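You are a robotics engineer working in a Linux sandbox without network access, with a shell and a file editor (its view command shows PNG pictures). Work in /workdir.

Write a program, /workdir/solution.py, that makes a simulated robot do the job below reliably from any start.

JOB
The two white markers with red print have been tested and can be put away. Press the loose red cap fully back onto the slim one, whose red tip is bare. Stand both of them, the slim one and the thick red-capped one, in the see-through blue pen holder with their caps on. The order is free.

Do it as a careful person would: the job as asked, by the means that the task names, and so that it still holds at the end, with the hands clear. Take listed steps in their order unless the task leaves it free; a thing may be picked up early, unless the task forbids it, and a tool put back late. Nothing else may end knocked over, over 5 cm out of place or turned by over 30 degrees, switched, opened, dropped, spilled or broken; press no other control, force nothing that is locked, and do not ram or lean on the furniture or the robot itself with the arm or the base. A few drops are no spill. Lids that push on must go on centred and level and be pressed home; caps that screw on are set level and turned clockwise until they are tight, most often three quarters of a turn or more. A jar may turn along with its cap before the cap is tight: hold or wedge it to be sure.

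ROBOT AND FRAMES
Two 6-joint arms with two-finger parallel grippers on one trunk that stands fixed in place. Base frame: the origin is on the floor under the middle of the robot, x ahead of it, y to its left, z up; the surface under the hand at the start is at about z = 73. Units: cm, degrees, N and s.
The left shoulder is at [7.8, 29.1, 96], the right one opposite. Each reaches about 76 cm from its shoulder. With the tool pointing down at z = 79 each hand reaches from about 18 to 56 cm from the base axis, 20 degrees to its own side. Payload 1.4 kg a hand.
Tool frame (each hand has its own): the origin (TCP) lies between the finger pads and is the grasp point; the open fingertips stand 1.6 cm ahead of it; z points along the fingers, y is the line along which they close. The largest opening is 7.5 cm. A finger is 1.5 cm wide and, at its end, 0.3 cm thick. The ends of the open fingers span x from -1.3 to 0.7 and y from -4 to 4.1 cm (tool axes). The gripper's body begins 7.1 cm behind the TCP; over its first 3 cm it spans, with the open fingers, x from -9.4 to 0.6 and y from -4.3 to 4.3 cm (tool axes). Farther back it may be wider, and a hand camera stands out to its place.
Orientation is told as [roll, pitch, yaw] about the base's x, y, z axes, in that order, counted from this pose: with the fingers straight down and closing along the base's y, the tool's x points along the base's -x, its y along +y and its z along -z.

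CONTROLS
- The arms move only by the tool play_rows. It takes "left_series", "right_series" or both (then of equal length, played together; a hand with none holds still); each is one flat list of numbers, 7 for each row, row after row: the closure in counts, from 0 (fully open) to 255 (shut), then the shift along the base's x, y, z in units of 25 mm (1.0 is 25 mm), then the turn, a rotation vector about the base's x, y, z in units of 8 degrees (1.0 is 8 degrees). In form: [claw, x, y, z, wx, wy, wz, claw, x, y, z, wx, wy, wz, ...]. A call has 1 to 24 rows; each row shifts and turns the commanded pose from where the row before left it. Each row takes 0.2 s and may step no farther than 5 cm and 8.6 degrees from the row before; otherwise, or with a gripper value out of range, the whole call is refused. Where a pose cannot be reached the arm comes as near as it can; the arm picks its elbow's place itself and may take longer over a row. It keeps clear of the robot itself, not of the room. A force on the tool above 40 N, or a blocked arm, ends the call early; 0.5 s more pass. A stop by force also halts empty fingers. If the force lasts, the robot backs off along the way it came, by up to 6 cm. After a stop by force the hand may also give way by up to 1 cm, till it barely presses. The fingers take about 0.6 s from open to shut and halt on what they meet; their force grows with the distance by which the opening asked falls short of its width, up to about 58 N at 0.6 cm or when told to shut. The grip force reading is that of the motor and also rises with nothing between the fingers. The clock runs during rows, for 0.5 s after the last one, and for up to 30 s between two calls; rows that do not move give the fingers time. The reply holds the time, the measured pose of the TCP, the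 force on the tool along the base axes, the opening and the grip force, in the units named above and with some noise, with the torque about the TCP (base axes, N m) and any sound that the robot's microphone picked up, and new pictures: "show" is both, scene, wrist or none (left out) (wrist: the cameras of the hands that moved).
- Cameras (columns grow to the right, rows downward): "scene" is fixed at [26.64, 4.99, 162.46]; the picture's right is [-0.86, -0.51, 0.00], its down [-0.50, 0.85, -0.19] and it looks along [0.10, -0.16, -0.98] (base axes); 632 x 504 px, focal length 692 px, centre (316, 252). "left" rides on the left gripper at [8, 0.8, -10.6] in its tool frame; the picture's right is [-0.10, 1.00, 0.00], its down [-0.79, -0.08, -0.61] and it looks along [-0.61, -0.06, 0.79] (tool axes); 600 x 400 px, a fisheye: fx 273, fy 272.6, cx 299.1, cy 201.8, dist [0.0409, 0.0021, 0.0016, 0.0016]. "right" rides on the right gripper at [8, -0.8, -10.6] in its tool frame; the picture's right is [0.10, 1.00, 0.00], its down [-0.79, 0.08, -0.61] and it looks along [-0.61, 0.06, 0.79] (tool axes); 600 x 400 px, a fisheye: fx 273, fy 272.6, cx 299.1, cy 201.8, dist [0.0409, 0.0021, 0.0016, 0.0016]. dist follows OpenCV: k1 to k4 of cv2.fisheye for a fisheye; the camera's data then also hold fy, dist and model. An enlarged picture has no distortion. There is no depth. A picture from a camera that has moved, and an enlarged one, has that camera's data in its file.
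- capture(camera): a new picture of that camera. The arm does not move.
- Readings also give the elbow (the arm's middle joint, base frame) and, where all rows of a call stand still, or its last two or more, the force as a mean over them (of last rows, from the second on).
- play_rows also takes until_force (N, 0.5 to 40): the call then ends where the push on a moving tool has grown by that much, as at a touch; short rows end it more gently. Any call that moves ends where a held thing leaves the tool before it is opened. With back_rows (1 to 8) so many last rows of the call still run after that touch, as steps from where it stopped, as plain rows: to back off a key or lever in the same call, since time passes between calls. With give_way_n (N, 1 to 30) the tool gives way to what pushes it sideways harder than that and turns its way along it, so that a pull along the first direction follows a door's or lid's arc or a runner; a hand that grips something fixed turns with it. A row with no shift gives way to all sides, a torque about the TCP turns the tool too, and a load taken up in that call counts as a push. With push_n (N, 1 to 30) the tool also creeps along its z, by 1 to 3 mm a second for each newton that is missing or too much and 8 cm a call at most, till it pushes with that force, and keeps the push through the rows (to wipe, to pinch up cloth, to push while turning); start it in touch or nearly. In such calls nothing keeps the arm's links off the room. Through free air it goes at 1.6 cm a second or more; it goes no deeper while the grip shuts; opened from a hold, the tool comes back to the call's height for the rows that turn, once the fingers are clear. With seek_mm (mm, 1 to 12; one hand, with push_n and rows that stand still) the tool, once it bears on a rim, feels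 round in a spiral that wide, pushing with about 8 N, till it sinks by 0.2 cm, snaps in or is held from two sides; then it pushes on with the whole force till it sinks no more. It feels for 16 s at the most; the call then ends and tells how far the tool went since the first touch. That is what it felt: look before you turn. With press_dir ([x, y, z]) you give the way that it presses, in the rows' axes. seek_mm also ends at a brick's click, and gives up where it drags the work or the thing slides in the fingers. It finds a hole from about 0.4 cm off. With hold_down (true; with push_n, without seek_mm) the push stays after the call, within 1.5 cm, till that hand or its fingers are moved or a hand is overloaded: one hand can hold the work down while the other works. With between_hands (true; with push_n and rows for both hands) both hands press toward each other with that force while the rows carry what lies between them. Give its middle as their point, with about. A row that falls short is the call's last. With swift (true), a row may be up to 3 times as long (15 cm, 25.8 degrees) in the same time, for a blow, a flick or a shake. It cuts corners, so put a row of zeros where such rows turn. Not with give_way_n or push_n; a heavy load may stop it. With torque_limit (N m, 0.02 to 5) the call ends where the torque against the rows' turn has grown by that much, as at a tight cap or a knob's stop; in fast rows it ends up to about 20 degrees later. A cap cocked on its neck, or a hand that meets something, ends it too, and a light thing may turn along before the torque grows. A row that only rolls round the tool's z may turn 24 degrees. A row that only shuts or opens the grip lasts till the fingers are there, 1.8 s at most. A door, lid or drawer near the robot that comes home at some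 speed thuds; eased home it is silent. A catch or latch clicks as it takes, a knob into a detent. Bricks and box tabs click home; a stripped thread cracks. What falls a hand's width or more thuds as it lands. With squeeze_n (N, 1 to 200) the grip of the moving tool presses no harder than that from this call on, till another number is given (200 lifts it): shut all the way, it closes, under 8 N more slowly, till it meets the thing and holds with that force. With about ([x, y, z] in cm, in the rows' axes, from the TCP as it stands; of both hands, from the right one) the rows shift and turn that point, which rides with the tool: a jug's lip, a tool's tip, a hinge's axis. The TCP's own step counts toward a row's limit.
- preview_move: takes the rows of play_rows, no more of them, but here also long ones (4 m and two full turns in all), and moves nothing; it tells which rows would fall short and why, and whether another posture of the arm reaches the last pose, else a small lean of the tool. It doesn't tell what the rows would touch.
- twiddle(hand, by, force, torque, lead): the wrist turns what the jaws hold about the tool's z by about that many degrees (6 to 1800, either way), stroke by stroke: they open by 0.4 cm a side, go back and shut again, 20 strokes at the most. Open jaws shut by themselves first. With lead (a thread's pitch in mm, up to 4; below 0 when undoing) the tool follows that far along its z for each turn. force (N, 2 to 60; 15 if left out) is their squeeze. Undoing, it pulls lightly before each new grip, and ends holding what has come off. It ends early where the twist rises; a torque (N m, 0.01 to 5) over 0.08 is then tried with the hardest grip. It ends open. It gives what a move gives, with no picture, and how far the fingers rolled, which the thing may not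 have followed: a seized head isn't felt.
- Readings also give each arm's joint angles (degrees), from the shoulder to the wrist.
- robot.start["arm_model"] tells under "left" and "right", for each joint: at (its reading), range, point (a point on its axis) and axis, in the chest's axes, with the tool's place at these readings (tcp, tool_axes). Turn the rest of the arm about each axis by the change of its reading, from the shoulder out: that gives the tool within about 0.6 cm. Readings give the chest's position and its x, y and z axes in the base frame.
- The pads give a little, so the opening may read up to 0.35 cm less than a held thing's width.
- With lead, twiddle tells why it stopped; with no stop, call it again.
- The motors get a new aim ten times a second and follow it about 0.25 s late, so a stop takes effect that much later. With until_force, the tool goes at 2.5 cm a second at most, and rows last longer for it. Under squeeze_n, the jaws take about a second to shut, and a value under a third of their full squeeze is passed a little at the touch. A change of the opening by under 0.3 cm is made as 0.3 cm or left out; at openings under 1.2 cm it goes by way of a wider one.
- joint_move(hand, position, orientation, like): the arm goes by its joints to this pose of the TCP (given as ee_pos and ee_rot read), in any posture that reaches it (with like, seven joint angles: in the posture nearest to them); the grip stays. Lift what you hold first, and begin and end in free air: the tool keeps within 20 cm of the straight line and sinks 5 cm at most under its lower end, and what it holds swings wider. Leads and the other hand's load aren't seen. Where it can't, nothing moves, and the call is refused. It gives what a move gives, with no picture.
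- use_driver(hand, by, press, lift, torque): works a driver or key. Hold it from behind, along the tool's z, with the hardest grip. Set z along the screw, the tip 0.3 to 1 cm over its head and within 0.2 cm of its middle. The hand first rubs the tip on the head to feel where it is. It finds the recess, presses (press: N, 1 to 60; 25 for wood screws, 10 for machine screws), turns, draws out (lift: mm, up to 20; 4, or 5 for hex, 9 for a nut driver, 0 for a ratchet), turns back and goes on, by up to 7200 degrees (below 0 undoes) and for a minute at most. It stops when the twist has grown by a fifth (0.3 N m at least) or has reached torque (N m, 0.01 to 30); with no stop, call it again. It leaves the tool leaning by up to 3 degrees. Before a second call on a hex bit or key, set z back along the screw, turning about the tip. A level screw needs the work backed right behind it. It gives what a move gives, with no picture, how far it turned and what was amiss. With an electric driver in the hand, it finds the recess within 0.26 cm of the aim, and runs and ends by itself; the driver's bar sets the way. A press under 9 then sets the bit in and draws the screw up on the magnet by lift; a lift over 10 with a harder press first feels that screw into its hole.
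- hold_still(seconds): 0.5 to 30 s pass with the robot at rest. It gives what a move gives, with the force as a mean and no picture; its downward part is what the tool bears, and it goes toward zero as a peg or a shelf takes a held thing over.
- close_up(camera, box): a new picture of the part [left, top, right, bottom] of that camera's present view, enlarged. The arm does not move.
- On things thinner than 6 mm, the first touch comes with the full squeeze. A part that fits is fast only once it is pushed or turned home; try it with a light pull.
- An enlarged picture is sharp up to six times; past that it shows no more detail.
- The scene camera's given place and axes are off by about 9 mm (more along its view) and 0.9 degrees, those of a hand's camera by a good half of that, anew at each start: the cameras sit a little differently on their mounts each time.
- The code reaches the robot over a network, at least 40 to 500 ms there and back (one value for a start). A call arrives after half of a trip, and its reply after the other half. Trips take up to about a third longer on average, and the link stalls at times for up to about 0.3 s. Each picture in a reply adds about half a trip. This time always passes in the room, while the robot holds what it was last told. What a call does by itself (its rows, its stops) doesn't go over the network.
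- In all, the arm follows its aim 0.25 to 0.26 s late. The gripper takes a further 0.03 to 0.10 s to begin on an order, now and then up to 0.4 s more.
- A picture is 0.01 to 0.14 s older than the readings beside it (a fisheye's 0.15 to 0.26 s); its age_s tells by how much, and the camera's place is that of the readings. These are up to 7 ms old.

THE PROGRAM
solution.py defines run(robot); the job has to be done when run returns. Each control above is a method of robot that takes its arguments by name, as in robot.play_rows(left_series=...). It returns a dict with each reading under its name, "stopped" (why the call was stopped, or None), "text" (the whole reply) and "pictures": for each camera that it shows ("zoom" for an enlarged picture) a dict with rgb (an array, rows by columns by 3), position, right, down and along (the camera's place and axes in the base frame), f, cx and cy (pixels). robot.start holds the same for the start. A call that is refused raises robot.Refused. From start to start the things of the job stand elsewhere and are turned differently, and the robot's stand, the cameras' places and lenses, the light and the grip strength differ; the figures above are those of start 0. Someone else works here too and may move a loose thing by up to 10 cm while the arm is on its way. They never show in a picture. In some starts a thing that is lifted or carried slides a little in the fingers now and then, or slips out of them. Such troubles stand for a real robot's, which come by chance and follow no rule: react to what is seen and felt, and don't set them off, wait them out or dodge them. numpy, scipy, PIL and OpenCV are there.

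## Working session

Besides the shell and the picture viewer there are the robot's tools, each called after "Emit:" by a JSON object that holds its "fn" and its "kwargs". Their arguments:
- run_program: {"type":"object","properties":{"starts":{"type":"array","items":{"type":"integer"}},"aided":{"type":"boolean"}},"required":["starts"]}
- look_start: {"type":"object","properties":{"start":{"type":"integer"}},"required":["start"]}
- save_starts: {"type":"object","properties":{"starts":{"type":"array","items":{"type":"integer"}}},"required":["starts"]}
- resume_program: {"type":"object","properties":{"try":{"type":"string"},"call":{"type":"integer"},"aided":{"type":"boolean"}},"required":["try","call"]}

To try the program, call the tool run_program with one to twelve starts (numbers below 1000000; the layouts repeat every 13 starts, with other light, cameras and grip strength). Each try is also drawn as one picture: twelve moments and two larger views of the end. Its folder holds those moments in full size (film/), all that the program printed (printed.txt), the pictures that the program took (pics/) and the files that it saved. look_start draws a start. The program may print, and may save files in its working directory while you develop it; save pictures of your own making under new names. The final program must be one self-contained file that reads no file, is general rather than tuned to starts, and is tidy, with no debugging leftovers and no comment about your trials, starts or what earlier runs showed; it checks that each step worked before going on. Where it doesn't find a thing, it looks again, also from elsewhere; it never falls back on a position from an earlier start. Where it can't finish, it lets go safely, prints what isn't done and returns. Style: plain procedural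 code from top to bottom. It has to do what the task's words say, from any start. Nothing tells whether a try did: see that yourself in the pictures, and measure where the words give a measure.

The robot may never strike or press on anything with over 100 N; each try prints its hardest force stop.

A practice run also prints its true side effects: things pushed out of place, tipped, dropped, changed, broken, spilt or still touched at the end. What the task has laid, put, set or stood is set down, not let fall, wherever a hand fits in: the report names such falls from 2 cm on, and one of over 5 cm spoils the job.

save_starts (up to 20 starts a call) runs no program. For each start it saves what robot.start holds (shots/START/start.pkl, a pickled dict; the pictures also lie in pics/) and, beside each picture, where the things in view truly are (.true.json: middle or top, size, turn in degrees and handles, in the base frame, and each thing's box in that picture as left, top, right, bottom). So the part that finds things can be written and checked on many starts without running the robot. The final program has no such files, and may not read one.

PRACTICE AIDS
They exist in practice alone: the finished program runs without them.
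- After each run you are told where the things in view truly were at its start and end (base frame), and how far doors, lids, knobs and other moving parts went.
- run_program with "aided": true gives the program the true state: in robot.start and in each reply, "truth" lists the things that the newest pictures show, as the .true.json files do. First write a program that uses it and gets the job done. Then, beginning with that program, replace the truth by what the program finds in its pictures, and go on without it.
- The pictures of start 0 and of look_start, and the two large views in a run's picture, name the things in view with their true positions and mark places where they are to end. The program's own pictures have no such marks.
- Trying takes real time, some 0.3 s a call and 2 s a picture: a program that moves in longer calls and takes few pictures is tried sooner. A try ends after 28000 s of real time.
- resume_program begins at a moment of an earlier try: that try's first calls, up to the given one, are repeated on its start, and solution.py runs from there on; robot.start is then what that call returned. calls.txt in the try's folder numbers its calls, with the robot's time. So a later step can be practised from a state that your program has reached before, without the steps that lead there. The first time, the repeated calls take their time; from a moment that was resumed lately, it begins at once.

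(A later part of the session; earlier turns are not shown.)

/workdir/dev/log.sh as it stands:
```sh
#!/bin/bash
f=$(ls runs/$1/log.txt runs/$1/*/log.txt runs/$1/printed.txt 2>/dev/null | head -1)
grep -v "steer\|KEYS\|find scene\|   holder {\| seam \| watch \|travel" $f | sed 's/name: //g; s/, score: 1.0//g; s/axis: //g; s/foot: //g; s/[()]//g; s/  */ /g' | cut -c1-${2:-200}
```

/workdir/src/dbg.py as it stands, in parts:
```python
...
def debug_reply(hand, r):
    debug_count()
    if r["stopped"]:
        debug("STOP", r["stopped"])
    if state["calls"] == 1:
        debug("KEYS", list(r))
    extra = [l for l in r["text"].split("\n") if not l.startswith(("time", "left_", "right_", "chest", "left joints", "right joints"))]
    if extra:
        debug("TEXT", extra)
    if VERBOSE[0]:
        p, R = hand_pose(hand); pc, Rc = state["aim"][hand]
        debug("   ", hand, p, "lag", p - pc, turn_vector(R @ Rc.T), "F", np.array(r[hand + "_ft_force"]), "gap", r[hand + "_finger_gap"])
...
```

Emit:
{"fn": "run_program", "kwargs": {"starts": [300,301,302,303,304,306,307,308], "aided": true}}

```text
start 300: the program ran to its end; ended at 530 s after 323 calls; force stops 1, the hardest at 40 N; side effects: none; picture: runs/023_start300/film.png
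truly, at the start (base frame, cm): red ink permanent marker middle [49.8, 10.4, 73.8], turned 179.0 degrees; pen holder top [58.8, -1.6, 73.4], turned 71.0 degrees; red ink slim permanent marker middle [50.0, -6.6, 73.6], turned 180.0 degrees; slim permanent marker cap middle [39.9, 2.0, 75.1], turned 180.0 degrees; permanent marker cap middle [49.7, 5.3, 73.8], turned 179.0 degrees; refillable permanent marker cap middle [51.8, 21.4, 73.8], turned 117.0 degrees; pen holder middle [58.8, -1.6, 78.4], turned 71.0 degrees; black ink refillable permanent marker middle [56.4, 23.7, 73.8], turned 117.0 degrees; fineliner middle [63.6, -5.5, 73.5], turned -79.0 degrees; rubber stamp middle [54.0, 37.0, 76.9], turned -160.0 degrees; curled top note middle [68.7, -17.2, 75.9], its own corners [[73.0, -16.7, 79.0], [64.7, -18.8, 79.0], [64.8, -19.6, 73.6], [73.2, -17.5, 73.6]], 36% lying open; sticky note pad middle [68.2, -15.2, 73.3], turned -166.0 degrees; click pen middle [68.0, -16.2, 74.0], turned 104.0 degrees
truly, at the end (base frame, cm): red ink permanent marker middle [61.6, -2.8, 80.0], turned -129.0 degrees; pen holder top [58.8, -1.6, 73.4], turned 71.0 degrees; red ink slim permanent marker middle [56.9, -0.7, 79.9], turned -70.0 degrees; refillable permanent marker cap middle [51.8, 21.4, 73.8], turned 117.0 degrees; rubber stamp middle [54.0, 37.0, 76.9], turned -160.0 degrees; black ink refillable permanent marker middle [56.4, 23.7, 73.8], turned 117.0 degrees; ink pad middle [55.0, 51.0, 73.8], turned 180.0 degrees; slim permanent marker cap middle [56.8, -0.7, 85.0], turned 178.0 degrees
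truly, parts that move: click pen button slides from 0 (shut) to 8 (open) mm: -0 at the start, -0 to -0 on the way, -0 at the end

start 301: the program ran to its end; ended at 429 s after 358 calls; force stops 0; side effects: none; picture: runs/023_start301/film.png
truly, at the start (base frame, cm): red ink permanent marker middle [39.8, 10.4, 73.8], turned 179.0 degrees; pen holder top [48.6, -3.0, 73.4], turned 45.0 degrees; red ink slim permanent marker middle [40.0, -6.6, 73.6], turned 180.0 degrees; slim permanent marker cap middle [29.9, 2.0, 75.1], turned 180.0 degrees; permanent marker cap middle [39.7, 5.3, 73.8], turned 179.0 degrees; refillable permanent marker cap middle [41.8, 21.4, 73.8], turned 117.0 degrees; pen holder middle [48.6, -3.0, 78.4], turned 45.0 degrees; black ink refillable permanent marker middle [46.4, 23.7, 73.8], turned 117.0 degrees; fineliner middle [51.1, -8.6, 73.5], turned -106.0 degrees; rubber stamp middle [44.0, 37.0, 76.9], turned -160.0 degrees; curled top note middle [58.7, -17.2, 75.9], its own corners [[63.0, -16.7, 79.0], [54.7, -18.8, 79.0], [54.8, -19.6, 73.6], [63.2, -17.5, 73.6]], 36% lying open; fineliner cap middle [56.2, -10.0, 73.6], turned -106.0 degrees; slim permanent marker cap middle [60.9, 9.3, 73.7], turned 28.0 degrees; click pen middle [58.0, -16.2, 74.0], turned 104.0 degrees; sticky note pad middle [58.2, -15.2, 73.3], turned -166.0 degrees; slim whiteboard marker cap middle [64.3, 13.5, 73.7], turned 20.0 degrees
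truly, at the end (base frame, cm): red ink permanent marker middle [50.9, -1.7, 80.0], turned -137.0 degrees; pen holder top [48.6, -3.0, 73.4], turned 45.0 degrees; red ink slim permanent marker middle [50.3, -4.7, 79.9], turned -43.0 degrees; rubber stamp middle [44.0, 37.0, 76.9], turned -160.0 degrees; refillable permanent marker cap middle [41.8, 21.4, 73.8], turned 117.0 degrees; black ink refillable permanent marker middle [46.4, 23.7, 73.8], turned 117.0 degrees; slim permanent marker cap middle [50.2, -4.6, 85.0], turned 120.0 degrees; ink pad middle [45.0, 51.0, 73.8], turned 180.0 degrees; fineliner middle [51.1, -8.6, 73.5], turned -106.0 degrees; permanent marker cap middle [50.9, -1.8, 85.2], turned -137.0 degrees; pen holder middle [48.6, -3.0, 78.4], turned 45.0 degrees; curled top note middle [58.7, -17.2, 75.9], its own corners [[63.0, -16.7, 79.0], [54.7, -18.8, 79.0], [54.8, -19.6, 73.6], [63.2, -17.5, 73.6]], 36% lying open; click pen middle [58.0, -16.2, 74.0], turned 104.0 degrees; sticky note pad middle [58.2, -15.2, 73.3], turned -166.0 degrees; block of packing slips middle [59.0, 42.5, 73.5], turned -172.0 degrees; fineliner cap middle [56.2, -10.0, 73.6], turned -106.0 degrees
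truly, parts that move: click pen button slides from 0 (shut) to 8 (open) mm: -0 at the start, -0 to -0 on the way, -0 at the end

start 302: the program ran to its end; ended at 397 s after 281 calls; force stops 0; side effects: none; picture: runs/023_start302/film.png
truly, at the start (base frame, cm): red ink permanent marker middle [39.8, 5.4, 73.8], turned 179.0 degrees; pen holder top [50.2, -4.5, 73.4], turned 12.0 degrees; red ink slim permanent marker middle [40.0, -11.6, 73.6], turned 180.0 degrees; slim permanent marker cap middle [29.9, -3.0, 75.1], turned 180.0 degrees; refillable permanent marker cap middle [41.8, 16.4, 73.8], turned 117.0 degrees; permanent marker cap middle [39.7, 0.3, 73.8], turned 179.0 degrees; black ink refillable permanent marker middle [46.4, 18.7, 73.8], turned 117.0 degrees; pen holder middle [50.2, -4.5, 78.4], turned 12.0 degrees; fineliner middle [49.3, -10.6, 73.5], turned -139.0 degrees; rubber stamp middle [44.0, 32.0, 76.9], turned -160.0 degrees; fineliner cap middle [52.8, -14.5, 73.6], turned -139.0 degrees; curled top note middle [58.7, -22.2, 75.9], its own corners [[63.0, -21.7, 79.0], [54.7, -23.8, 79.0], [54.8, -24.6, 73.6], [63.2, -22.5, 73.6]], 36% lying open; click pen middle [58.0, -21.2, 74.0], turned 104.0 degrees; sticky note pad middle [58.2, -20.2, 73.3], turned -166.0 degrees; slim permanent marker cap middle [60.9, 4.3, 73.7], turned 28.0 degrees; slim whiteboard marker cap middle [64.3, 8.5, 73.7], turned 20.0 degrees
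truly, at the end (base frame, cm): red ink permanent marker middle [50.3, -2.2, 80.0], turned -130.0 degrees; pen holder top [50.2, -4.5, 73.4], turned 12.0 degrees; red ink slim permanent marker middle [50.7, -6.7, 79.9], turned -31.0 degrees; rubber stamp middle [44.0, 32.0, 76.9], turned -160.0 degrees; refillable permanent marker cap middle [41.8, 16.4, 73.8], turned 117.0 degrees; black ink refillable permanent marker middle [46.4, 18.7, 73.8], turned 117.0 degrees; ink pad middle [45.0, 46.0, 73.8], turned 180.0 degrees; slim permanent marker cap middle [50.8, -6.7, 85.0], turned 0.0 degrees; fineliner middle [49.3, -10.6, 73.5], turned -139.0 degrees; permanent marker cap middle [50.2, -2.2, 85.2], turned -130.0 degrees; fineliner cap middle [52.8, -14.5, 73.6], turned -139.0 degrees; curled top note middle [58.7, -22.2, 75.9], its own corners [[63.0, -21.7, 79.0], [54.7, -23.8, 79.0], [54.8, -24.6, 73.6], [63.2, -22.5, 73.6]], 36% lying open; pen holder middle [50.2, -4.5, 78.4], turned 12.0 degrees; click pen middle [58.0, -21.2, 74.0], turned 104.0 degrees; block of packing slips middle [59.0, 37.5, 73.5], turned -172.0 degrees; sticky note pad middle [58.2, -20.2, 73.3], turned -166.0 degrees
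truly, parts that move: click pen button slides from 0 (shut) to 8 (open) mm: -0 at the start, -0 to -0 on the way, -0 at the end

start 303: the program ran to its end; ended at 289 s after 218 calls; force stops 0; side effects: none; picture: runs/023_start303/film.png
truly, at the start (base frame, cm): red ink permanent marker middle [49.8, 0.4, 73.8], turned 179.0 degrees; pen holder top [59.8, -9.7, 73.4], turned 158.0 degrees; red ink slim permanent marker middle [50.0, -16.6, 73.6], turned 180.0 degrees; slim permanent marker cap middle [39.9, -8.0, 75.1], turned 180.0 degrees; refillable permanent marker cap middle [51.8, 11.4, 73.8], turned 117.0 degrees; permanent marker cap middle [49.7, -4.7, 73.8], turned 179.0 degrees; black ink refillable permanent marker middle [56.4, 13.7, 73.8], turned 117.0 degrees; rubber stamp middle [54.0, 27.0, 76.9], turned -160.0 degrees; pen holder middle [59.8, -9.7, 78.4], turned 158.0 degrees; fineliner cap middle [63.2, 0.0, 73.6], turned 7.0 degrees; fineliner middle [64.0, -5.2, 73.5], turned 7.0 degrees; slim permanent marker cap middle [70.9, -0.7, 73.7], turned 28.0 degrees
truly, at the end (base frame, cm): red ink permanent marker middle [61.5, -7.5, 80.0], turned -11.0 degrees; pen holder top [59.8, -9.7, 73.4], turned 158.0 degrees; red ink slim permanent marker middle [59.3, -11.9, 79.9], turned -87.0 degrees; rubber stamp middle [54.0, 27.0, 76.9], turned -160.0 degrees; refillable permanent marker cap middle [51.8, 11.4, 73.8], turned 117.0 degrees; ink pad middle [55.0, 41.0, 73.8], turned 180.0 degrees; slim permanent marker cap middle [59.3, -11.9, 85.0], turned -12.0 degrees; black ink refillable permanent marker middle [56.4, 13.7, 73.8], turned 117.0 degrees; permanent marker cap middle [61.6, -7.5, 85.2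], turned -11.0 degrees; pen holder middle [59.8, -9.7, 78.4], turned 158.0 degrees; marker refill pot middle [55.0, 56.0, 76.5], turned -120.0 degrees
truly, parts that move: click pen button slides from 0 (shut) to 8 (open) mm: -0 at the start, -0 to -0 on the way, -0 at the end

start 304: the program ran to its end; ended at 471 s after 331 calls; force stops 0; side effects: none; picture: runs/023_start304/film.png
truly, at the start (base frame, cm): red ink permanent marker middle [49.8, 0.4, 73.8], turned 179.0 degrees; pen holder top [60.0, -8.1, 73.4], turned 87.0 degrees; red ink slim permanent marker middle [50.0, -16.6, 73.6], turned 180.0 degrees; slim permanent marker cap middle [39.9, -8.0, 75.1], turned 180.0 degrees; refillable permanent marker cap middle [51.8, 11.4, 73.8], turned 117.0 degrees; permanent marker cap middle [49.7, -4.7, 73.8], turned 179.0 degrees; pen holder middle [60.0, -8.1, 78.4], turned 87.0 degrees; black ink refillable permanent marker middle [56.4, 13.7, 73.8], turned 117.0 degrees; rubber stamp middle [54.0, 27.0, 76.9], turned -160.0 degrees; curled top note middle [68.7, -27.2, 75.9], its own corners [[73.0, -26.7, 79.0], [64.6, -28.8, 79.0], [64.8, -29.6, 73.6], [73.2, -27.5, 73.6]], 36% lying open; fineliner middle [65.6, -10.6, 73.5], turned -64.0 degrees; sticky note pad middle [68.2, -25.2, 73.3], turned -166.0 degrees; click pen middle [68.0, -26.2, 74.0], turned 104.0 degrees; fineliner cap middle [70.3, -8.2, 73.6], turned -64.0 degrees
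truly, at the end (base frame, cm): red ink permanent marker middle [61.1, -5.8, 80.0], turned 13.0 degrees; red ink slim permanent marker middle [58.1, -7.5, 79.9], turned -3.0 degrees; rubber stamp middle [54.0, 27.0, 76.9], turned -160.0 degrees; refillable permanent marker cap middle [51.8, 11.4, 73.8], turned 117.0 degrees; ink pad middle [55.0, 41.0, 73.8], turned 180.0 degrees; slim permanent marker cap middle [58.1, -7.6, 85.0], turned -53.0 degrees; black ink refillable permanent marker middle [56.4, 13.7, 73.8], turned 117.0 degrees; marker refill pot middle [55.0, 56.0, 76.5], turned -120.0 degrees; permanent marker cap middle [61.1, -5.7, 85.2], turned 13.0 degrees; pen holder middle [60.0, -8.1, 78.4], turned 87.0 degrees
truly, parts that move: click pen button slides from 0 (shut) to 8 (open) mm: -0 at the start, -0 to -0 on the way, -0 at the end

start 306: the program ran to its end; ended at 287 s after 192 calls; force stops 0; side effects: none; picture: runs/023_start306/film.png
truly, at the start (base frame, cm): red ink permanent marker middle [44.8, 10.4, 73.8], turned 180.0 degrees; pen holder top [56.1, -1.5, 73.4], turned 82.0 degrees; red ink slim permanent marker middle [45.0, -6.5, 73.6], turned 180.0 degrees; slim permanent marker cap middle [34.9, 2.0, 75.1], turned 180.0 degrees; permanent marker cap middle [44.7, 5.3, 73.8], turned 180.0 degrees; refillable permanent marker cap middle [46.8, 21.4, 73.8], turned 117.0 degrees; pen holder middle [56.1, -1.5, 78.4], turned 82.0 degrees; black ink refillable permanent marker middle [51.4, 23.7, 73.8], turned 117.0 degrees; fineliner middle [61.5, -4.4, 73.5], turned -68.0 degrees; rubber stamp middle [49.0, 37.0, 76.9], turned -160.0 degrees; curled top note middle [63.7, -17.2, 75.9],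 its own corners [[68.0, -16.7, 79.0], [59.7, -18.8, 79.0], [59.9, -19.5, 73.6], [68.2, -17.5, 73.6]], 36% lying open; sticky note pad middle [63.2, -15.2, 73.3], turned -166.0 degrees; click pen middle [63.0, -16.2, 74.0], turned 104.0 degrees; slim permanent marker cap middle [65.9, 9.3, 73.7], turned 28.0 degrees; black ink slim permanent marker middle [68.3, 4.8, 73.7], turned 28.0 degrees; slim whiteboard marker cap middle [69.3, 13.6, 73.7], turned 20.0 degrees
truly, at the end (base frame, cm): red ink permanent marker middle [54.0, -1.2, 80.0], turned -130.0 degrees; pen holder top [56.1, -1.5, 73.4], turned 82.0 degrees; red ink slim permanent marker middle [45.0, -6.5, 73.6], turned 180.0 degrees; slim permanent marker cap middle [40.0, 15.6, 73.6], turned 114.0 degrees; refillable permanent marker cap middle [46.8, 21.4, 73.8], turned 117.0 degrees; rubber stamp middle [49.0, 37.0, 76.9], turned -160.0 degrees; black ink refillable permanent marker middle [51.4, 23.7, 73.8], turned 117.0 degrees; ink pad middle [50.0, 51.0, 73.8], turned -180.0 degrees; permanent marker cap middle [54.0, -1.2, 85.2], turned -130.0 degrees; curled top note middle [63.7, -17.2, 75.9], its own corners [[68.0, -16.7, 79.0], [59.7, -18.8, 79.0], [59.9, -19.5, 73.6], [68.2, -17.5, 73.6]], 36% lying open
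truly, parts that move: click pen button slides from 0 (shut) to 8 (open) mm: -0 at the start, -0 to -0 on the way, -0 at the end
Not done: the cap is not on the slim marker.
Not done: the slim marker does not stand in the holder.

start 307: the program ran to its end; ended at 618 s after 437 calls; force stops 0; side effects: none; picture: runs/023_start307/film.png
truly, at the start (base frame, cm): red ink permanent marker middle [44.8, 0.4, 73.8], turned 179.0 degrees; pen holder top [53.9, -10.3, 73.4], turned -23.0 degrees; red ink slim permanent marker middle [45.0, -16.6, 73.6], turned 180.0 degrees; slim permanent marker cap middle [34.9, -8.0, 75.1], turned 180.0 degrees; refillable permanent marker cap middle [46.8, 11.4, 73.8], turned 117.0 degrees; permanent marker cap middle [44.7, -4.7, 73.8], turned 179.0 degrees; black ink refillable permanent marker middle [51.4, 13.7, 73.8], turned 117.0 degrees; rubber stamp middle [49.0, 27.0, 76.9], turned -160.0 degrees; fineliner cap middle [50.3, -20.0, 73.6], turned -174.0 degrees; pen holder middle [53.9, -10.3, 78.4], turned -23.0 degrees; fineliner middle [49.7, -14.8, 73.5], turned -174.0 degrees; slim permanent marker cap middle [65.9, -0.7, 73.7], turned 28.0 degrees; curled top note middle [63.7, -27.2, 75.9], its own corners [[68.0, -26.7, 79.0], [59.6, -28.8, 79.0], [59.8, -29.6, 73.6], [68.2, -27.5, 73.6]], 36% lying open; click pen middle [63.0, -26.2, 74.0], turned 104.0 degrees; sticky note pad middle [63.2, -25.2, 73.3], turned -166.0 degrees; slim whiteboard marker cap middle [69.3, 3.5, 73.7], turned 20.0 degrees
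truly, at the end (base frame, cm): red ink permanent marker middle [55.7, -8.0, 80.0], turned -7.0 degrees; pen holder top [53.9, -10.3, 73.4], turned -23.0 degrees; red ink slim permanent marker middle [53.1, -12.1, 79.9], turned -128.0 degrees; rubber stamp middle [49.0, 27.0, 76.9], turned -160.0 degrees; fineliner cap middle [50.3, -20.0, 73.6], turned -174.0 degrees; slim permanent marker cap middle [53.0, -12.1, 85.0], turned 177.0 degrees; ink pad middle [50.0, 41.0, 73.8], turned 180.0 degrees; refillable permanent marker cap middle [46.8, 11.4, 73.8], turned 117.0 degrees; fineliner middle [49.7, -14.8, 73.5], turned -174.0 degrees; black ink refillable permanent marker middle [51.4, 13.7, 73.8], turned 117.0 degrees; permanent marker cap middle [55.7, -8.0, 85.2], turned -7.0 degrees; pen holder middle [53.9, -10.3, 78.4], turned -23.0 degrees; marker refill pot middle [50.0, 56.0, 76.5], turned -120.0 degrees; curled top note middle [63.7, -27.2, 75.9], its own corners [[68.0, -26.7, 79.0], [59.6, -28.8, 79.0], [59.8, -29.6, 73.6], [68.2, -27.5, 73.6]], 36% lying open; click pen middle [63.0, -26.2, 74.0], turned 104.0 degrees; sticky note pad middle [63.2, -25.2, 73.3], turned -166.0 degrees
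truly, parts that move: click pen button slides from 0 (shut) to 8 (open) mm: -0 at the start, -0 to -0 on the way, -0 at the end

start 308: the program ran to its end; ended at 344 s after 288 calls; force stops 0; side effects: none; picture: runs/023_start308/film.png
truly, at the start (base frame, cm): red ink permanent marker middle [44.8, 5.4, 73.8], turned 179.0 degrees; pen holder top [56.0, -3.9, 73.4], turned 9.0 degrees; red ink slim permanent marker middle [45.0, -11.6, 73.6], turned 180.0 degrees; slim permanent marker cap middle [34.9, -3.0, 75.1], turned 180.0 degrees; refillable permanent marker cap middle [46.8, 16.4, 73.8], turned 117.0 degrees; permanent marker cap middle [44.7, 0.3, 73.8], turned 179.0 degrees; black ink refillable permanent marker middle [51.4, 18.7, 73.8], turned 117.0 degrees; rubber stamp middle [49.0, 32.0, 76.9], turned -160.0 degrees; pen holder middle [56.0, -3.9, 78.4], turned 9.0 degrees; fineliner middle [54.8, -9.9, 73.5], turned -142.0 degrees; fineliner cap middle [58.1, -14.0, 73.6], turned -141.0 degrees; slim permanent marker cap middle [65.9, 4.3, 73.7], turned 28.0 degrees; curled top note middle [63.7, -22.2, 75.9], its own corners [[68.0, -21.7, 79.0], [59.7, -23.8, 79.0], [59.8, -24.6, 73.6], [68.2, -22.5, 73.6]], 36% lying open; sticky note pad middle [63.2, -20.2, 73.3], turned -166.0 degrees; click pen middle [63.0, -21.2, 74.0], turned 104.0 degrees; slim whiteboard marker cap middle [69.3, 8.5, 73.7], turned 20.0 degrees
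truly, at the end (base frame, cm): red ink permanent marker middle [56.6, -1.6, 80.0], turned -124.0 degrees; pen holder top [56.0, -3.9, 73.4], turned 9.0 degrees; red ink slim permanent marker middle [56.3, -6.1, 79.9], turned 58.0 degrees; rubber stamp middle [49.0, 32.0, 76.9], turned -160.0 degrees; refillable permanent marker cap middle [46.8, 16.4, 73.8], turned 117.0 degrees; black ink refillable permanent marker middle [51.4, 18.7, 73.8], turned 117.0 degrees; ink pad middle [50.0, 46.0, 73.8], turned 180.0 degrees; slim permanent marker cap middle [56.4, -6.1, 85.0], turned 70.0 degrees; fineliner middle [54.8, -9.9, 73.5], turned -142.0 degrees; fineliner cap middle [58.1, -14.0, 73.6], turned -141.0 degrees; permanent marker cap middle [56.6, -1.6, 85.2], turned -124.0 degrees; curled top note middle [63.7, -22.2, 75.9], its own corners [[68.0, -21.7, 79.0], [59.7, -23.8, 79.0], [59.8, -24.6, 73.6], [68.2, -22.5, 73.6]], 36% lying open; pen holder middle [56.0, -3.9, 78.4], turned 9.0 degrees; marker refill pot middle [50.0, 61.0, 76.5], turned -120.0 degrees; click pen middle [63.0, -21.2, 74.0], turned 104.0 degrees; sticky note pad middle [63.2, -20.2, 73.3], turned -166.0 degrees
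truly, parts that move: click pen button slides from 0 (shut) to 8 (open) mm: -0 at the start, -0 to -0 on the way, -0 at the end
```

```bash
cd /workdir && for s in 306 ; do echo "=== $s"; dev/log.sh 023_start$s 170 | awk '/take cap/{p=1} p' | grep -v "^\S* *offset\|pick cap" | sed 's/thick \[[^]]*\] y[-0-9]* t0; //; s/bare mid [^s]*s[^s]*score ....., //' | cut -c1-150 | head -70; done; for s in 300 301 302 303 304 307 308; do echo "=== $s"; grep "FAILED\|FAULT \|STOP\|DROPPED\|TEXT\|stage" runs/023_start$s/log.txt | cut -c1-60 | sed 's/(.*//' | tr '\n' ';'; echo; done
```

```text
=== 306
[81|55] take cap 0.00, left, {cap, [0.75, 0. , 3.6 ], [-0.37, 0. , -0.93]}, [0.87, 0.5 , 0. ]
[103|67] gap 0.0
[107|69] FAILED cap_marker 
[110|74] SURVEY [56.93 -2.54 83.9 ] [bare mid [46.01 -7.68 73.65] axis [ 0.01 -1. 0. ] score 0.96, cap mid [35.73 0.76 75.15] axis [0. 0. 1.] score 0.
[110|74] TRUTH slim [45.0, -6.5, 73.6] y180 t90; cap [34.9, 2.0, 75.1] y180 t0
[110|74] take cap 0.00, left, {cap, [0.75, 0. , 3.6 ], [-0.37, 0. , -0.93]}, [0.94, 0.34, 0. ]
[127|82] gap 0.0
[131|84] FAILED cap_marker 
[134|89] widths [1.38, 1.2]
[134|89] SURVEY [56.93 -2.54 83.9 ] [bare mid [46.01 -7.68 73.65] axis [ 0.01 -1. 0. ] score 0.96, cap mid [40.68 7.63 73.66] axis [-0.63 0.78 0. ] sc
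[134|89] TRUTH slim [45.0, -6.5, 73.6] y180 t90; cap [39.9, 8.8, 73.6] y39 t90
[134|89] take cap None
[134|89] stage cap 0.03, left, {cap, [-1.71, 0. , 1.51], [ 0.94, 0. , -0.34]}, [0.78, 0.63, 0. ]
[156|104] touch -0.21
[158|105] gap 1.27
[160|106] FAULT cap_lift
[166|110] DROPPED left
[166|110] FAILED cap_marker 
[169|115] widths [1.38, 1.21]
[169|115] SURVEY [56.93 -2.54 83.9 ] [bare mid [46.01 -7.68 73.65] axis [ 0.01 -1. 0. ] score 0.96, cap mid [38.62 4.61 73.66] axis [-0.55 0.83 0. ] s
[169|115] TRUTH slim [45.0, -6.5, 73.6] y180 t90; cap [37.8, 5.8, 73.6] y-147 t90
[169|115] take cap None
[169|115] stage cap 0.04, right, {cap, [1.2, 0. , 1. ], [-1., 0., -0.]}, [-0.83, -0.55, 0. ]
[188|126] touch -0.07
[190|127] gap 1.33
[192|129] grip right {cap, [1.2, 0. , 1. ], [-1., 0., -0.]} -> {cap, [ 1.42, -0.01, 1. ], [-1., -0., 0.], score: 0.95} gap 1.33
[192|129] put down 0.76
[205|137] set down 0.13
[209|140] FAILED cap_marker 
[213|145] widths [1.34, 1.23]
[213|145] SURVEY [56.93 -2.54 83.9 ] [bare mid [46.01 -7.68 73.65] axis [ 0.01 -1. 0. ] score 0.96, cap mid [38.14 -0.02 73.66] axis [0.51 0.86 0. ] s
[213|145] TRUTH slim [45.0, -6.5, 73.6] y180 t90; cap [37.2, 1.2, 73.6] y148 t90
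[213|145] take cap 0.75, left, {cap, [2.45, 0. , 3. ], [-0.81, 0. , -0.59]}, [-0.86, 0.51, 0. ]
[230|155] touch 0.58
[231|156] gap 1.27
[233|158] grip left {cap, [2.45, 0. , 3. ], [-0.81, 0. , -0.59]} -> {cap, [2.51, 0.68, 3.05], [-0.81, -0.05, -0.59], score: 0.91} gap 1.27
[233|158] put down 0.43
[247|165] set down 0.59
[252|168] FAILED cap_marker 
[255|173] SURVEY [56.93 -2.54 83.9 ] [bare mid [46.01 -7.68 73.65] axis [ 0.01 -1. 0. ] score 0.96, cap mid [39.48 13.66 75.15] axis [0. 0. 1.] score 
[255|173] TRUTH slim [45.0, -6.5, 73.6] y180 t90; cap [38.9, 14.8, 75.1] y97 t0
[255|173] take cap 0.00, left, {cap, [0.75, 0. , 3.6 ], [-0.37, 0. , -0.93]}, [ 0.94, -0.34, 0. ]
[273|181] gap 0.0
[276|183] FAILED cap_marker 
[280|188] widths [1.35, 1.2]
[280|192] SURVEY [56.93 -2.53 83.9 ] [bare mid [46.01 -7.68 73.65] axis [ 0.01 -1. 0. ] score 0.96, cap mid [40.74 14.39 73.66] axis [0.9 0.43 0. ] sc
[280|192] TRUTH slim [45.0, -6.5, 73.6] y180 t90; cap [40.0, 15.6, 73.6] y114 t90
[280|192] FAILED look_for_strays [thick],
[280|192] TRUTH slim [45.0, -6.5, 73.6] y180 t90; cap [40.0, 15.6, 73.6] y114 t90
=== 300
[104|62] FAULT cap_lift;[112|66] DROPPED left;[112|66] FAILED cap_marker ;[115|71] stage cap ;[161|98] FAILED cap_marker ;[216|131] FAILED cap_marker ;[265|159] STOP stopped in row 1 ;[265|159] TEXT [stops so far: 1, the hardest at 40 N, stoppe;[266|160] TEXT [stops so far: 1, the hardest at 40 N];[268|161] TEXT [stops so far: 1, the hardest at 40 N];[268|161] FAILED cap_marker ;[272|162] TEXT [stops so far: 1, the hardest at 40 N];[278|166] TEXT [stops so far: 1, the hardest at 40 N];[281|168] TEXT [stops so far: 1, the hardest at 40 N];[284|170] TEXT [stops so far: 1, the hardest at 40 N];[285|171] TEXT [stops so far: 1, the hardest at 40 N];[286|172] TEXT [stops so far: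 1, the hardest at 40 N];[288|173] TEXT [stops so far: 1, the hardest at 40 N];[289|174] TEXT [stops so far: 1, the hardest at 40 N];[291|175] TEXT [stops so far: 1, the hardest at 40 N];[292|176] TEXT [stops so far: 1, the hardest at 40 N];[294|177] TEXT [stops so far: 1, the hardest at 40 N];[296|178] TEXT [stops so far: 1, the hardest at 40 N];[303|180] TEXT [stops so far: 1, the hardest at 40 N];[305|181] TEXT [stops so far: 1, the hardest at 40 N];[308|183] TEXT [stops so far: 1, the hardest at 40 N];[309|184] TEXT [stops so far: 1, the hardest at 40 N];[311|185] TEXT [stops so far: 1, the hardest at 40 N];[312|186] TEXT [stops so far: 1, the hardest at 40 N];[313|187] TEXT [stops so far: 1, the hardest at 40 N];[315|188] TEXT [stops so far: 1, the hardest at 40 N];[316|189] TEXT [stops so far: 1, the hardest at 40 N];[317|190] TEXT [stops so far: 1, the hardest at 40 N];[318|191] TEXT [stops so far: 1, the hardest at 40 N];[320|192] TEXT [stops so far: 1, the hardest at 40 N];[321|193] TEXT [stops so far: 1, the hardest at 40 N];[326|194] TEXT [stops so far: 1, the hardest at 40 N];[329|197] TEXT [stops so far: 1, the hardest at 40 N];[333|200] TEXT [stops so far: 1, the hardest at 40 N];[334|201] TEXT [stops so far: 1, the hardest at 40 N];[336|202] TEXT [stops so far: 1, the hardest at 40 N];[340|205] TEXT [stops so far: 1, the hardest at 40 N];[341|206] TEXT [stops so far: 1, the hardest at 40 N];[342|207] TEXT [stops so far: 1, the hardest at 40 N];[344|208] TEXT [stops so far: 1, the hardest at 40 N];[347|211] TEXT [stops so far: 1, the hardest at 40 N];[348|212] TEXT [stops so far: 1, the hardest at 40 N];[350|213] TEXT [stops so far: 1, the hardest at 40 N];[353|216] TEXT [stops so far: 1, the hardest at 40 N];[354|217] TEXT [stops so far: 1, the hardest at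 40 N];[356|218] TEXT [stops so far: 1, the hardest at 40 N];[357|219] TEXT [stops so far: 1, the hardest at 40 N];[361|222] TEXT [stops so far: 1, the hardest at 40 N];[362|223] TEXT [stops so far: 1, the hardest at 40 N];[366|226] TEXT [stops so far: 1, the hardest at 40 N];[367|227] TEXT [stops so far: 1, the hardest at 40 N];[368|228] TEXT [stops so far: 1, the hardest at 40 N];[369|229] TEXT [stops so far: 1, the hardest at 40 N];[370|230] TEXT [stops so far: 1, the hardest at 40 N];[372|231] TEXT [stops so far: 1, the hardest at 40 N];[373|232] TEXT [heard: snap, stops so far: 1, the hardest at;[376|233] TEXT [stops so far: 1, the hardest at 40 N];[377|234] TEXT [stops so far: 1, the hardest at 40 N];[380|235] TEXT [stops so far: 1, the hardest at 40 N];[385|237] TEXT [stops so far: 1, the hardest at 40 N];[391|238] TEXT [stops so far: 1, the hardest at 40 N];[392|239] TEXT [stops so far: 1, the hardest at 40 N];[394|240] TEXT [stops so far: 1, the hardest at 40 N];[395|241] TEXT [stops so far: 1, the hardest at 40 N];[396|242] TEXT [stops so far: 1, the hardest at 40 N];[398|243] TEXT [stops so far: 1, the hardest at 40 N];[399|244] TEXT [stops so far: 1, the hardest at 40 N];[400|245] TEXT [stops so far: 1, the hardest at 40 N];[402|246] TEXT [stops so far: 1, the hardest at 40 N];[403|247] TEXT [stops so far: 1, the hardest at 40 N];[405|248] TEXT [stops so far: 1, the hardest at 40 N];[408|249] TEXT [stops so far: 1, the hardest at 40 N];[416|253] TEXT [stops so far: 1, the hardest at 40 N];[419|255] TEXT [stops so far: 1, the hardest at 40 N];[422|257] TEXT [stops so far: 1, the hardest at 40 N];[423|258] TEXT [stops so far: 1, the hardest at 40 N];[424|259] TEXT [stops so far: 1, the hardest at 40 N];[426|260] TEXT [stops so far: 1, the hardest at 40 N];[427|261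] TEXT [stops so far: 1, the hardest at 40 N];[428|262] TEXT [stops so far: 1, the hardest at 40 N];[430|263] TEXT [stops so far: 1, the hardest at 40 N];[432|264] TEXT [stops so far: 1, the hardest at 40 N];[432|264] FAULT slim_lift;[436|267] TEXT [stops so far: 1, the hardest at 40 N];[436|267] DROPPED right;[436|267] FAILED store_marker ;[441|268] TEXT [stops so far: 1, the hardest at 40 N];[448|272] TEXT [stops so far: 1, the hardest at 40 N];[451|274] TEXT [stops so far: 1, the hardest at 40 N];[454|276] TEXT [stops so far: 1, the hardest at 40 N];[455|277] TEXT [stops so far: 1, the hardest at 40 N];[456|278] TEXT [stops so far: 1, the hardest at 40 N];[457|279] TEXT [stops so far: 1, the hardest at 40 N];[459|280] TEXT [stops so far: 1, the hardest at 40 N];[460|281] TEXT [stops so far: 1, the hardest at 40 N];[461|282] TEXT [stops so far: 1, the hardest at 40 N];[463|283] TEXT [stops so far: 1, the hardest at 40 N];[465|284] TEXT [stops so far: 1, the hardest at 40 N];[472|286] TEXT [stops so far: 1, the hardest at 40 N];[477|288] TEXT [stops so far: 1, the hardest at 40 N];[481|290] TEXT [stops so far: 1, the hardest at 40 N];[484|292] TEXT [stops so far: 1, the hardest at 40 N];[486|293] TEXT [stops so far: 1, the hardest at 40 N];[487|294] TEXT [stops so far: 1, the hardest at 40 N];[490|296] TEXT [stops so far: 1, the hardest at 40 N];[491|297] TEXT [stops so far: 1, the hardest at 40 N];[493|298] TEXT [stops so far: 1, the hardest at 40 N];[494|299] TEXT [stops so far: 1, the hardest at 40 N];[496|300] TEXT [stops so far: 1, the hardest at 40 N];[497|301] TEXT [stops so far: 1, the hardest at 40 N];[498|302] TEXT [stops so far: 1, the hardest at 40 N];[500|303] TEXT [stops so far: 1, the hardest at 40 N];[501|304] TEXT [stops so far: 1, the hardest at 40 N];[503|305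] TEXT [stops so far: 1, the hardest at 40 N];[504|306] TEXT [stops so far: 1, the hardest at 40 N];[506|307] TEXT [stops so far: 1, the hardest at 40 N];[507|308] TEXT [stops so far: 1, the hardest at 40 N];[508|309] TEXT [stops so far: 1, the hardest at 40 N];[510|310] TEXT [stops so far: 1, the hardest at 40 N];[511|311] TEXT [stops so far: 1, the hardest at 40 N];[512|312] TEXT [stops so far: 1, the hardest at 40 N];[514|313] TEXT [stops so far: 1, the hardest at 40 N];[516|314] TEXT [stops so far: 1, the hardest at 40 N];[520|316] TEXT [stops so far: 1, the hardest at 40 N];[525|317] TEXT [stops so far: 1, the hardest at 40 N];[525|323] FAILED look_for_strays ;
=== 301
[81|67] FAULT cap_lift;[87|71] DROPPED left;[87|71] FAILED cap_marker ;[90|76] stage cap ;[104|86] FAILED cap_marker ;[108|91] stage cap ;[121|101] FAILED cap_marker ;[124|106] stage cap ;[155|130] FAILED cap_marker ;[196|162] FAILED cap_marker ;[292|250] TEXT [heard: snap];[340|284] FAULT slim_lift;[344|287] DROPPED right;[344|287] FAILED store_marker ;[363|304] FAILED store_marker ;[428|358] FAILED look_for_strays ;
=== 302
[94|65] FAULT cap_lift;[100|69] DROPPED left;[100|69] FAILED cap_marker ;[124|87] TEXT [right hand out of reach, approached as far as;[142|97] FAILED cap_marker ;[246|176] TEXT [heard: snap];[325|224] FAILED store_marker ;[391|281] FAILED look_for_strays ;
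=== 303
[91|66] FAULT cap_lift;[186|148] TEXT [heard: snap];[287|218] FAILED look_for_strays ;
=== 304
[101|68] FAULT cap_lift;[107|72] DROPPED left;[107|72] FAILED cap_marker ;[111|77] stage cap ;[151|104] FAILED cap_marker ;[194|133] FAILED cap_marker ;[333|240] TEXT [heard: snap];[391|275] FAULT slim_lift;[396|278] DROPPED right;[396|278] FAILED store_marker ;[467|331] FAILED look_for_strays ;
=== 307
[98|66] FAULT cap_lift;[105|70] DROPPED left;[105|70] FAILED cap_marker ;[154|102] FAILED cap_marker ;[254|173] FAILED cap_marker ;[328|228] FAILED cap_marker ;[395|278] FAILED cap_marker ;[459|330] TEXT [heard: snap];[519|364] FAULT slim_lift;[523|367] DROPPED right;[523|367] FAILED store_marker ;[611|437] FAILED look_for_strays ;
=== 308
[85|69] FAULT cap_lift;[90|73] DROPPED left;[90|73] FAILED cap_marker ;[128|103] FAILED cap_marker ;[168|133] FAULT bare_lift;[171|136] DROPPED right;[171|136] FAILED cap_marker ;[253|219] TEXT [heard: snap];[342|288] FAILED look_for_strays ;
```

```bash
cd /workdir && sed -i 's/"time", "left_", "right_", "chest"/"time", "left_", "right_", "stops so far", "chest"/' src/dbg.py && sed -i 's/KEYS/KEYS\\|stops so far: ., the hardest at .. N.$/' dev/log.sh && awk '/take cap/{p=1} p' runs/023_start306/log.txt | head -32 | cut -c1-200; awk '/^.255\|173/{p=1} p' runs/023_start306/log.txt | grep -v "find scene" | head -16 | cut -c1-200
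```

```text
[81|55] take cap ((0.00), left, {name: cap, foot: ([0.75, 0.  , 3.6 ]), axis: ([-0.37,  0.  , -0.93]), score: 1.0}, ([0.87, 0.5 , 0.  ]))
[81|55] travel left [35.39  1.34 83.61] rows 12 spare 0.5
[88|57]    pick cap mid [36.08 -0.83 75.3 ] axis [-0.02  0.01  1.  ] score 0.89 at [35.4   1.55 83.66]
[90|58]       steer l by [ 0.33 -1.8  -3.9 ] off [-0.2   0.33 -0.16] 0.4 lag [-0.27  0.11 -0.41] w [0.5 2.3 0.3 0.3 0.7 0.4] Fz 2.0
[90|59]    pick cap mid [35.98 -0.73 75.33] axis [-0.01 -0.01  1.  ] score 0.81 at [35.53  0.08 79.6 ]
[92|60]       steer l by [ 0.1  -0.26 -1.3 ] off [-0.43  0.22 -0.36] 0.7 lag [ 0.31 -0.22  0.06] w [0.3 2.2 0.9 0.3 0.8 0.3] Fz 1.5
[94|61]       steer l by [ 0.43 -0.22  0.36] off [ 0.33 -0.1   0.75] 0.9 lag [ 0.51 -0.34  0.85] w [0.2 1.3 0.6 0.  0.5 0.2] Fz -3.2
[95|62]       steer l by [-0.33  0.1  -0.75] off [ 0.06 -0.24  0.45] 0.7 lag [-0.3   0.24 -0.77] w [0.1 1.9 0.6 0.  0.5 0. ] Fz 1.2
[96|63]       steer l by [-0.06  0.24 -1.95] off [-0.31  0.08 -0.21] 0.3 lag [ 0.03  0.23 -0.56] w [0.3 1.9 0.  0.  0.5 0. ] Fz 2.9
[97|64]       steer l by [ 0.31 -0.08  0.21] off [-0.18  0.31 -0.47] 1.0 lag [ 0.22 -0.09 -0.09] w [0.2 1.3 0.  0.  0.6 0. ] Fz 1.5
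[99|65]       steer l by [ 0.18 -0.31  0.47] off [-0.03 -0.11 -0.01] 0.3 lag [ 0.43 -0.41  0.84] w [0.1 1.5 0.  0.4 0.4 0.1] Fz -2.3
[103|67]    gap 0.0
[107|69]       steer l by [0. 0. 5.] off [ 0.02  0.09 -0.14] 0.1 lag [ 0.23 -0.29  0.96] w [0.  1.6 0.2 0.7 0.3 0.2] Fz -3.8
[107|69] FAILED cap_marker ()
[107|69] travel left [25. 30. 95.] rows 13 spare 0.3
[110|72]    holder {top: ([56.97, -2.52, 84.31]), spin: (123.43), score: 0.94, axis: ([0., 0., 1.])}
[110|73]    find scene rough 0.78 bare mid [46.01 -7.68 73.65] axis [ 0.01 -1.    0.  ] score 0.96
[110|74]    find scene rough 0.93 cap mid [35.73  0.76 75.15] axis [0. 0. 1.] score 0.91
[110|74] SURVEY [56.93 -2.54 83.9 ] [bare mid [46.01 -7.68 73.65] axis [ 0.01 -1.    0.  ] score 0.96, cap mid [35.73  0.76 75.15] axis [0. 0. 1.] score 0.91]
[110|74] TRUTH thick [54.0, -1.2, 80.0] y-130 t0; slim [45.0, -6.5, 73.6] y180 t90; cap [34.9, 2.0, 75.1] y180 t0
[110|74] take cap ((0.00), left, {name: cap, foot: ([0.75, 0.  , 3.6 ]), axis: ([-0.37,  0.  , -0.93]), score: 1.0}, ([0.94, 0.34, 0.  ]))
[110|74] travel left [35.5   1.38 83.61] rows 12 spare 0.5
[116|76]    pick cap mid [35.91 -1.05 75.34] axis [-0.02  0.01  1.  ] score 0.87 at [35.46  1.84 83.66]
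[119|77]       steer l by [ 0.19 -2.26 -3.87] off [ 0.16 -0.17  0.14] 0.4 lag [-0.32 -0.03 -0.41] w [0.3 1.5 0.9 0.8 0.5 0.4] Fz 1.5
[119|78]    pick cap mid [35.79 -0.93 75.26] axis [-0.02 -0.01  1.  ] score 0.82 at [35.81 -0.59 79.93]
[121|79]       steer l by [-0.27  0.26 -1.7 ] off [-0.03 -0.17  0.04] 0.2 lag [-0.3   0.15 -0.44] w [0.1 1.4 1.2 0.9 0.6 0.1] Fz 2.3
[122|80]       steer l by [ 0.03  0.17 -1.54] off [ 0.1  -0.08  0.04] 0.3 lag [-0.34  0.31 -0.47] w [0.1 1.4 1.2 0.6 0.6 0.2] Fz 2.5
[127|82]    gap 0.0
[131|84]       steer l by [0. 0. 5.] off [ 0.04 -0.13  0.17] 0.3 lag [ 0.18 -0.29  0.84] w [0.  1.3 1.  0.6 0.6 0.2] Fz -3.7
[131|84] FAILED cap_marker ()
[131|84] travel left [25. 30. 95.] rows 13 spare 0.3
[134|87]    holder {top: ([56.98, -2.51, 84.42]), spin: (123.35), score: 0.94, axis: ([0., 0., 1.])}
[255|173] SURVEY [56.93 -2.54 83.9 ] [bare mid [46.01 -7.68 73.65] axis [ 0.01 -1.    0.  ] score 0.96, cap mid [39.48 13.66 75.15] axis [0. 0. 1.] score 0.90]
[255|173] TRUTH thick [54.0, -1.2, 80.0] y-130 t0; slim [45.0, -6.5, 73.6] y180 t90; cap [38.9, 14.8, 75.1] y97 t0
[255|173] take cap ((0.00), left, {name: cap, foot: ([0.75, 0.  , 3.6 ]), axis: ([-0.37,  0.  , -0.93]), score: 1.0}, ([ 0.94, -0.34,  0.  ]))
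[255|173] travel left [39.71 14.28 83.61] rows 14 spare 0.5
[262|175]    pick cap mid [39.4  11.77 75.24] axis [-0.06  0.06  1.  ] score 0.97 at [39.68 14.34 83.72]
[264|176]       steer l by [-0.15 -1.87 -4.05] off [0.1  0.17 0.22] 0.3 lag [-0.4  -0.09 -0.51] w [0.5 1.3 0.5 0.7 0.9 0.6] Fz 2.4
[264|177]    pick cap mid [39.23 11.99 75.52] axis [-0.08  0.04  1.  ] score 0.91 at [39.63 12.64 79.89]
[266|178]       steer l by [-0.29  0.02 -1.42] off [-0.07  0.13 -0.1 ] 0.3 lag [-0.25  0.03 -0.43] w [0.5 1.4 0.1 0.5 0.8 1. ] Fz 2.2
[268|179]       steer l by [ 0.07 -0.13 -1.4 ] off [-0.01 -0.07  0.05] 0.2 lag [-0.35 -0.1  -0.45] w [0.5 1.3 0.2 0.6 0.6 0.8] Fz 2.1
[273|181]    gap 0.0
[276|183]       steer l by [0. 0. 5.] off [-0.31  0.09 -0.22] 0.8 lag [ 0.24 -0.28  0.66] w [0.5 1.5 0.5 0.4 0.5 0.5] Fz -2.0
[276|183] FAILED cap_marker ()
[276|183] travel left [25. 30. 95.] rows 15 spare 0.3
[280|186]    holder {top: ([56.98, -2.51, 84.38]), spin: (123.38), score: 0.94, axis: ([0., 0., 1.])}
[280|188]    widths [(1.35), (1.2)]
[280|192] SURVEY [56.93 -2.53 83.9 ] [bare mid [46.01 -7.68 73.65] axis [ 0.01 -1.    0.  ] score 0.96, cap mid [40.74 14.39 73.66] axis [0.9  0.43 0.  ] score 0.97]
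```

```bash
cd /workdir && R=runs/023_start306; ls $R/fit_*cap* | xargs -n1 basename | tr '\n' ' '; grep -n "^6[2-9]\|^ *6[2-9]" $R/calls.txt | cut -c1-220; for r in 021_start200 021_start203 021_start205 021_start207 021_start210 022_start306; do grep -m2 "pick cap" runs/$r/log.txt | cut -c1-120; grep -m1 "grip left {name: cap" runs/$r/log.txt | sed 's/.*->//'; done
```

```text
fit_004_cap.jpg fit_021_cap.jpg fit_022_cap.jpg fit_023_cap.jpg fit_026_cap.jpg fit_027_cap.jpg fit_028_cap.jpg fit_031_cap.jpg fit_032_cap.jpg fit_033_cap.jpg fit_036_cap.jpg fit_037_cap.jpg fit_038_cap.jpg fit_039_cap.jpg fit_042_cap.jpg fit_043_cap.jpg fit_044_cap.jpg fit_045_cap.jpg fit_048_cap.jpg fit_049_cap.jpg fit_050_cap.jpg fit_053_cap.jpg 62:62 95.0 s play_rows
63:63 96.2 s play_rows
64:64 97.3 s play_rows
65:65 98.6 s play_rows
66:66 102.0 s play_rows
67:67 103.3 s play_rows
68:68 104.8 s play_rows
69:69 106.6 s play_rows
[70|56]    pick cap mid [39.68 -8.27 74.98] axis [0.01 0.02 1.  ] score 0.94 at [40.69 -7.15 83.84]
[73|58]    pick cap mid [39.65 -8.36 75.11] axis [0.01 0.01 1.  ] score 0.92 at [39.21 -7.75 79.42]
 {name: cap, foot: ([ 0.76, -0.22,  3.61]), axis: ([-0.37,  0.01, -0.93]), score: 0.91} gap 1.25
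[90|59]    pick cap mid [34.03 -8.13 75.38] axis [0.01 0.   1.  ] score 0.91 at [35.06 -5.96 83.87]
[93|61]    pick cap mid [33.95 -8.06 75.55] axis [-0.01 -0.    1.  ] score 0.85 at [34.33 -7.5  79.81]
 {name: cap, foot: ([ 0.51, -0.57,  3.02]), axis: ([-0.37, -0.01, -0.93]), score: 0.84} gap 1.36
[74|65]    pick cap mid [33.94 -8.15 75.26] axis [0.04 0.01 1.  ] score 0.88 at [35.2  -6.14 83.98]
[76|67]    pick cap mid [33.97 -7.96 75.29] axis [ 0.05 -0.02  1.  ] score 0.78 at [34.01 -7.57 79.62]
 {name: cap, foot: ([ 0.61, -0.31,  3.25]), axis: ([-0.37, -0.01, -0.93]), score: 0.92} gap 1.43
[69|57]    pick cap mid [ 40.57 -10.62  75.17] axis [-0.    0.04  1.  ] score 0.97 at [40.39 -7.88 84.04]
[71|59]    pick cap mid [ 40.38 -10.32  75.16] axis [0.03 0.02 1.  ] score 0.89 at [40.03 -9.69 79.48]
 {name: cap, foot: ([0.6 , 0.07, 3.25]), axis: ([-0.37, -0.  , -0.93]), score: 0.89} gap 1.23
[80|56]    pick cap mid [29.16  2.5  75.05] axis [0.03 0.03 1.  ] score 0.89 at [29.78  4.57 83.77]
[82|58]    pick cap mid [29.16  2.4  74.99] axis [0.04 0.05 1.  ] score 0.80 at [29.39  3.01 79.67]
 {name: cap, foot: ([ 0.61, -0.59,  3.24]), axis: ([-0.38,  0.  , -0.93]), score: 0.88} gap 1.41
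[84|56]    pick cap mid [36.09 -0.9  75.3 ] axis [-0.02  0.01  1.  ] score 0.89 at [35.16  1.71 83.88]
[87|58]    pick cap mid [36.03 -0.67 75.37] axis [ 0.   -0.02  1.  ] score 0.81 at [35.78 -0.46 79.58]
 {name: cap, foot: ([-2.89,  0.44,  1.6 ]), axis: ([ 0.95,  0.  , -0.32]), score: 0.60} gap 1.27
```

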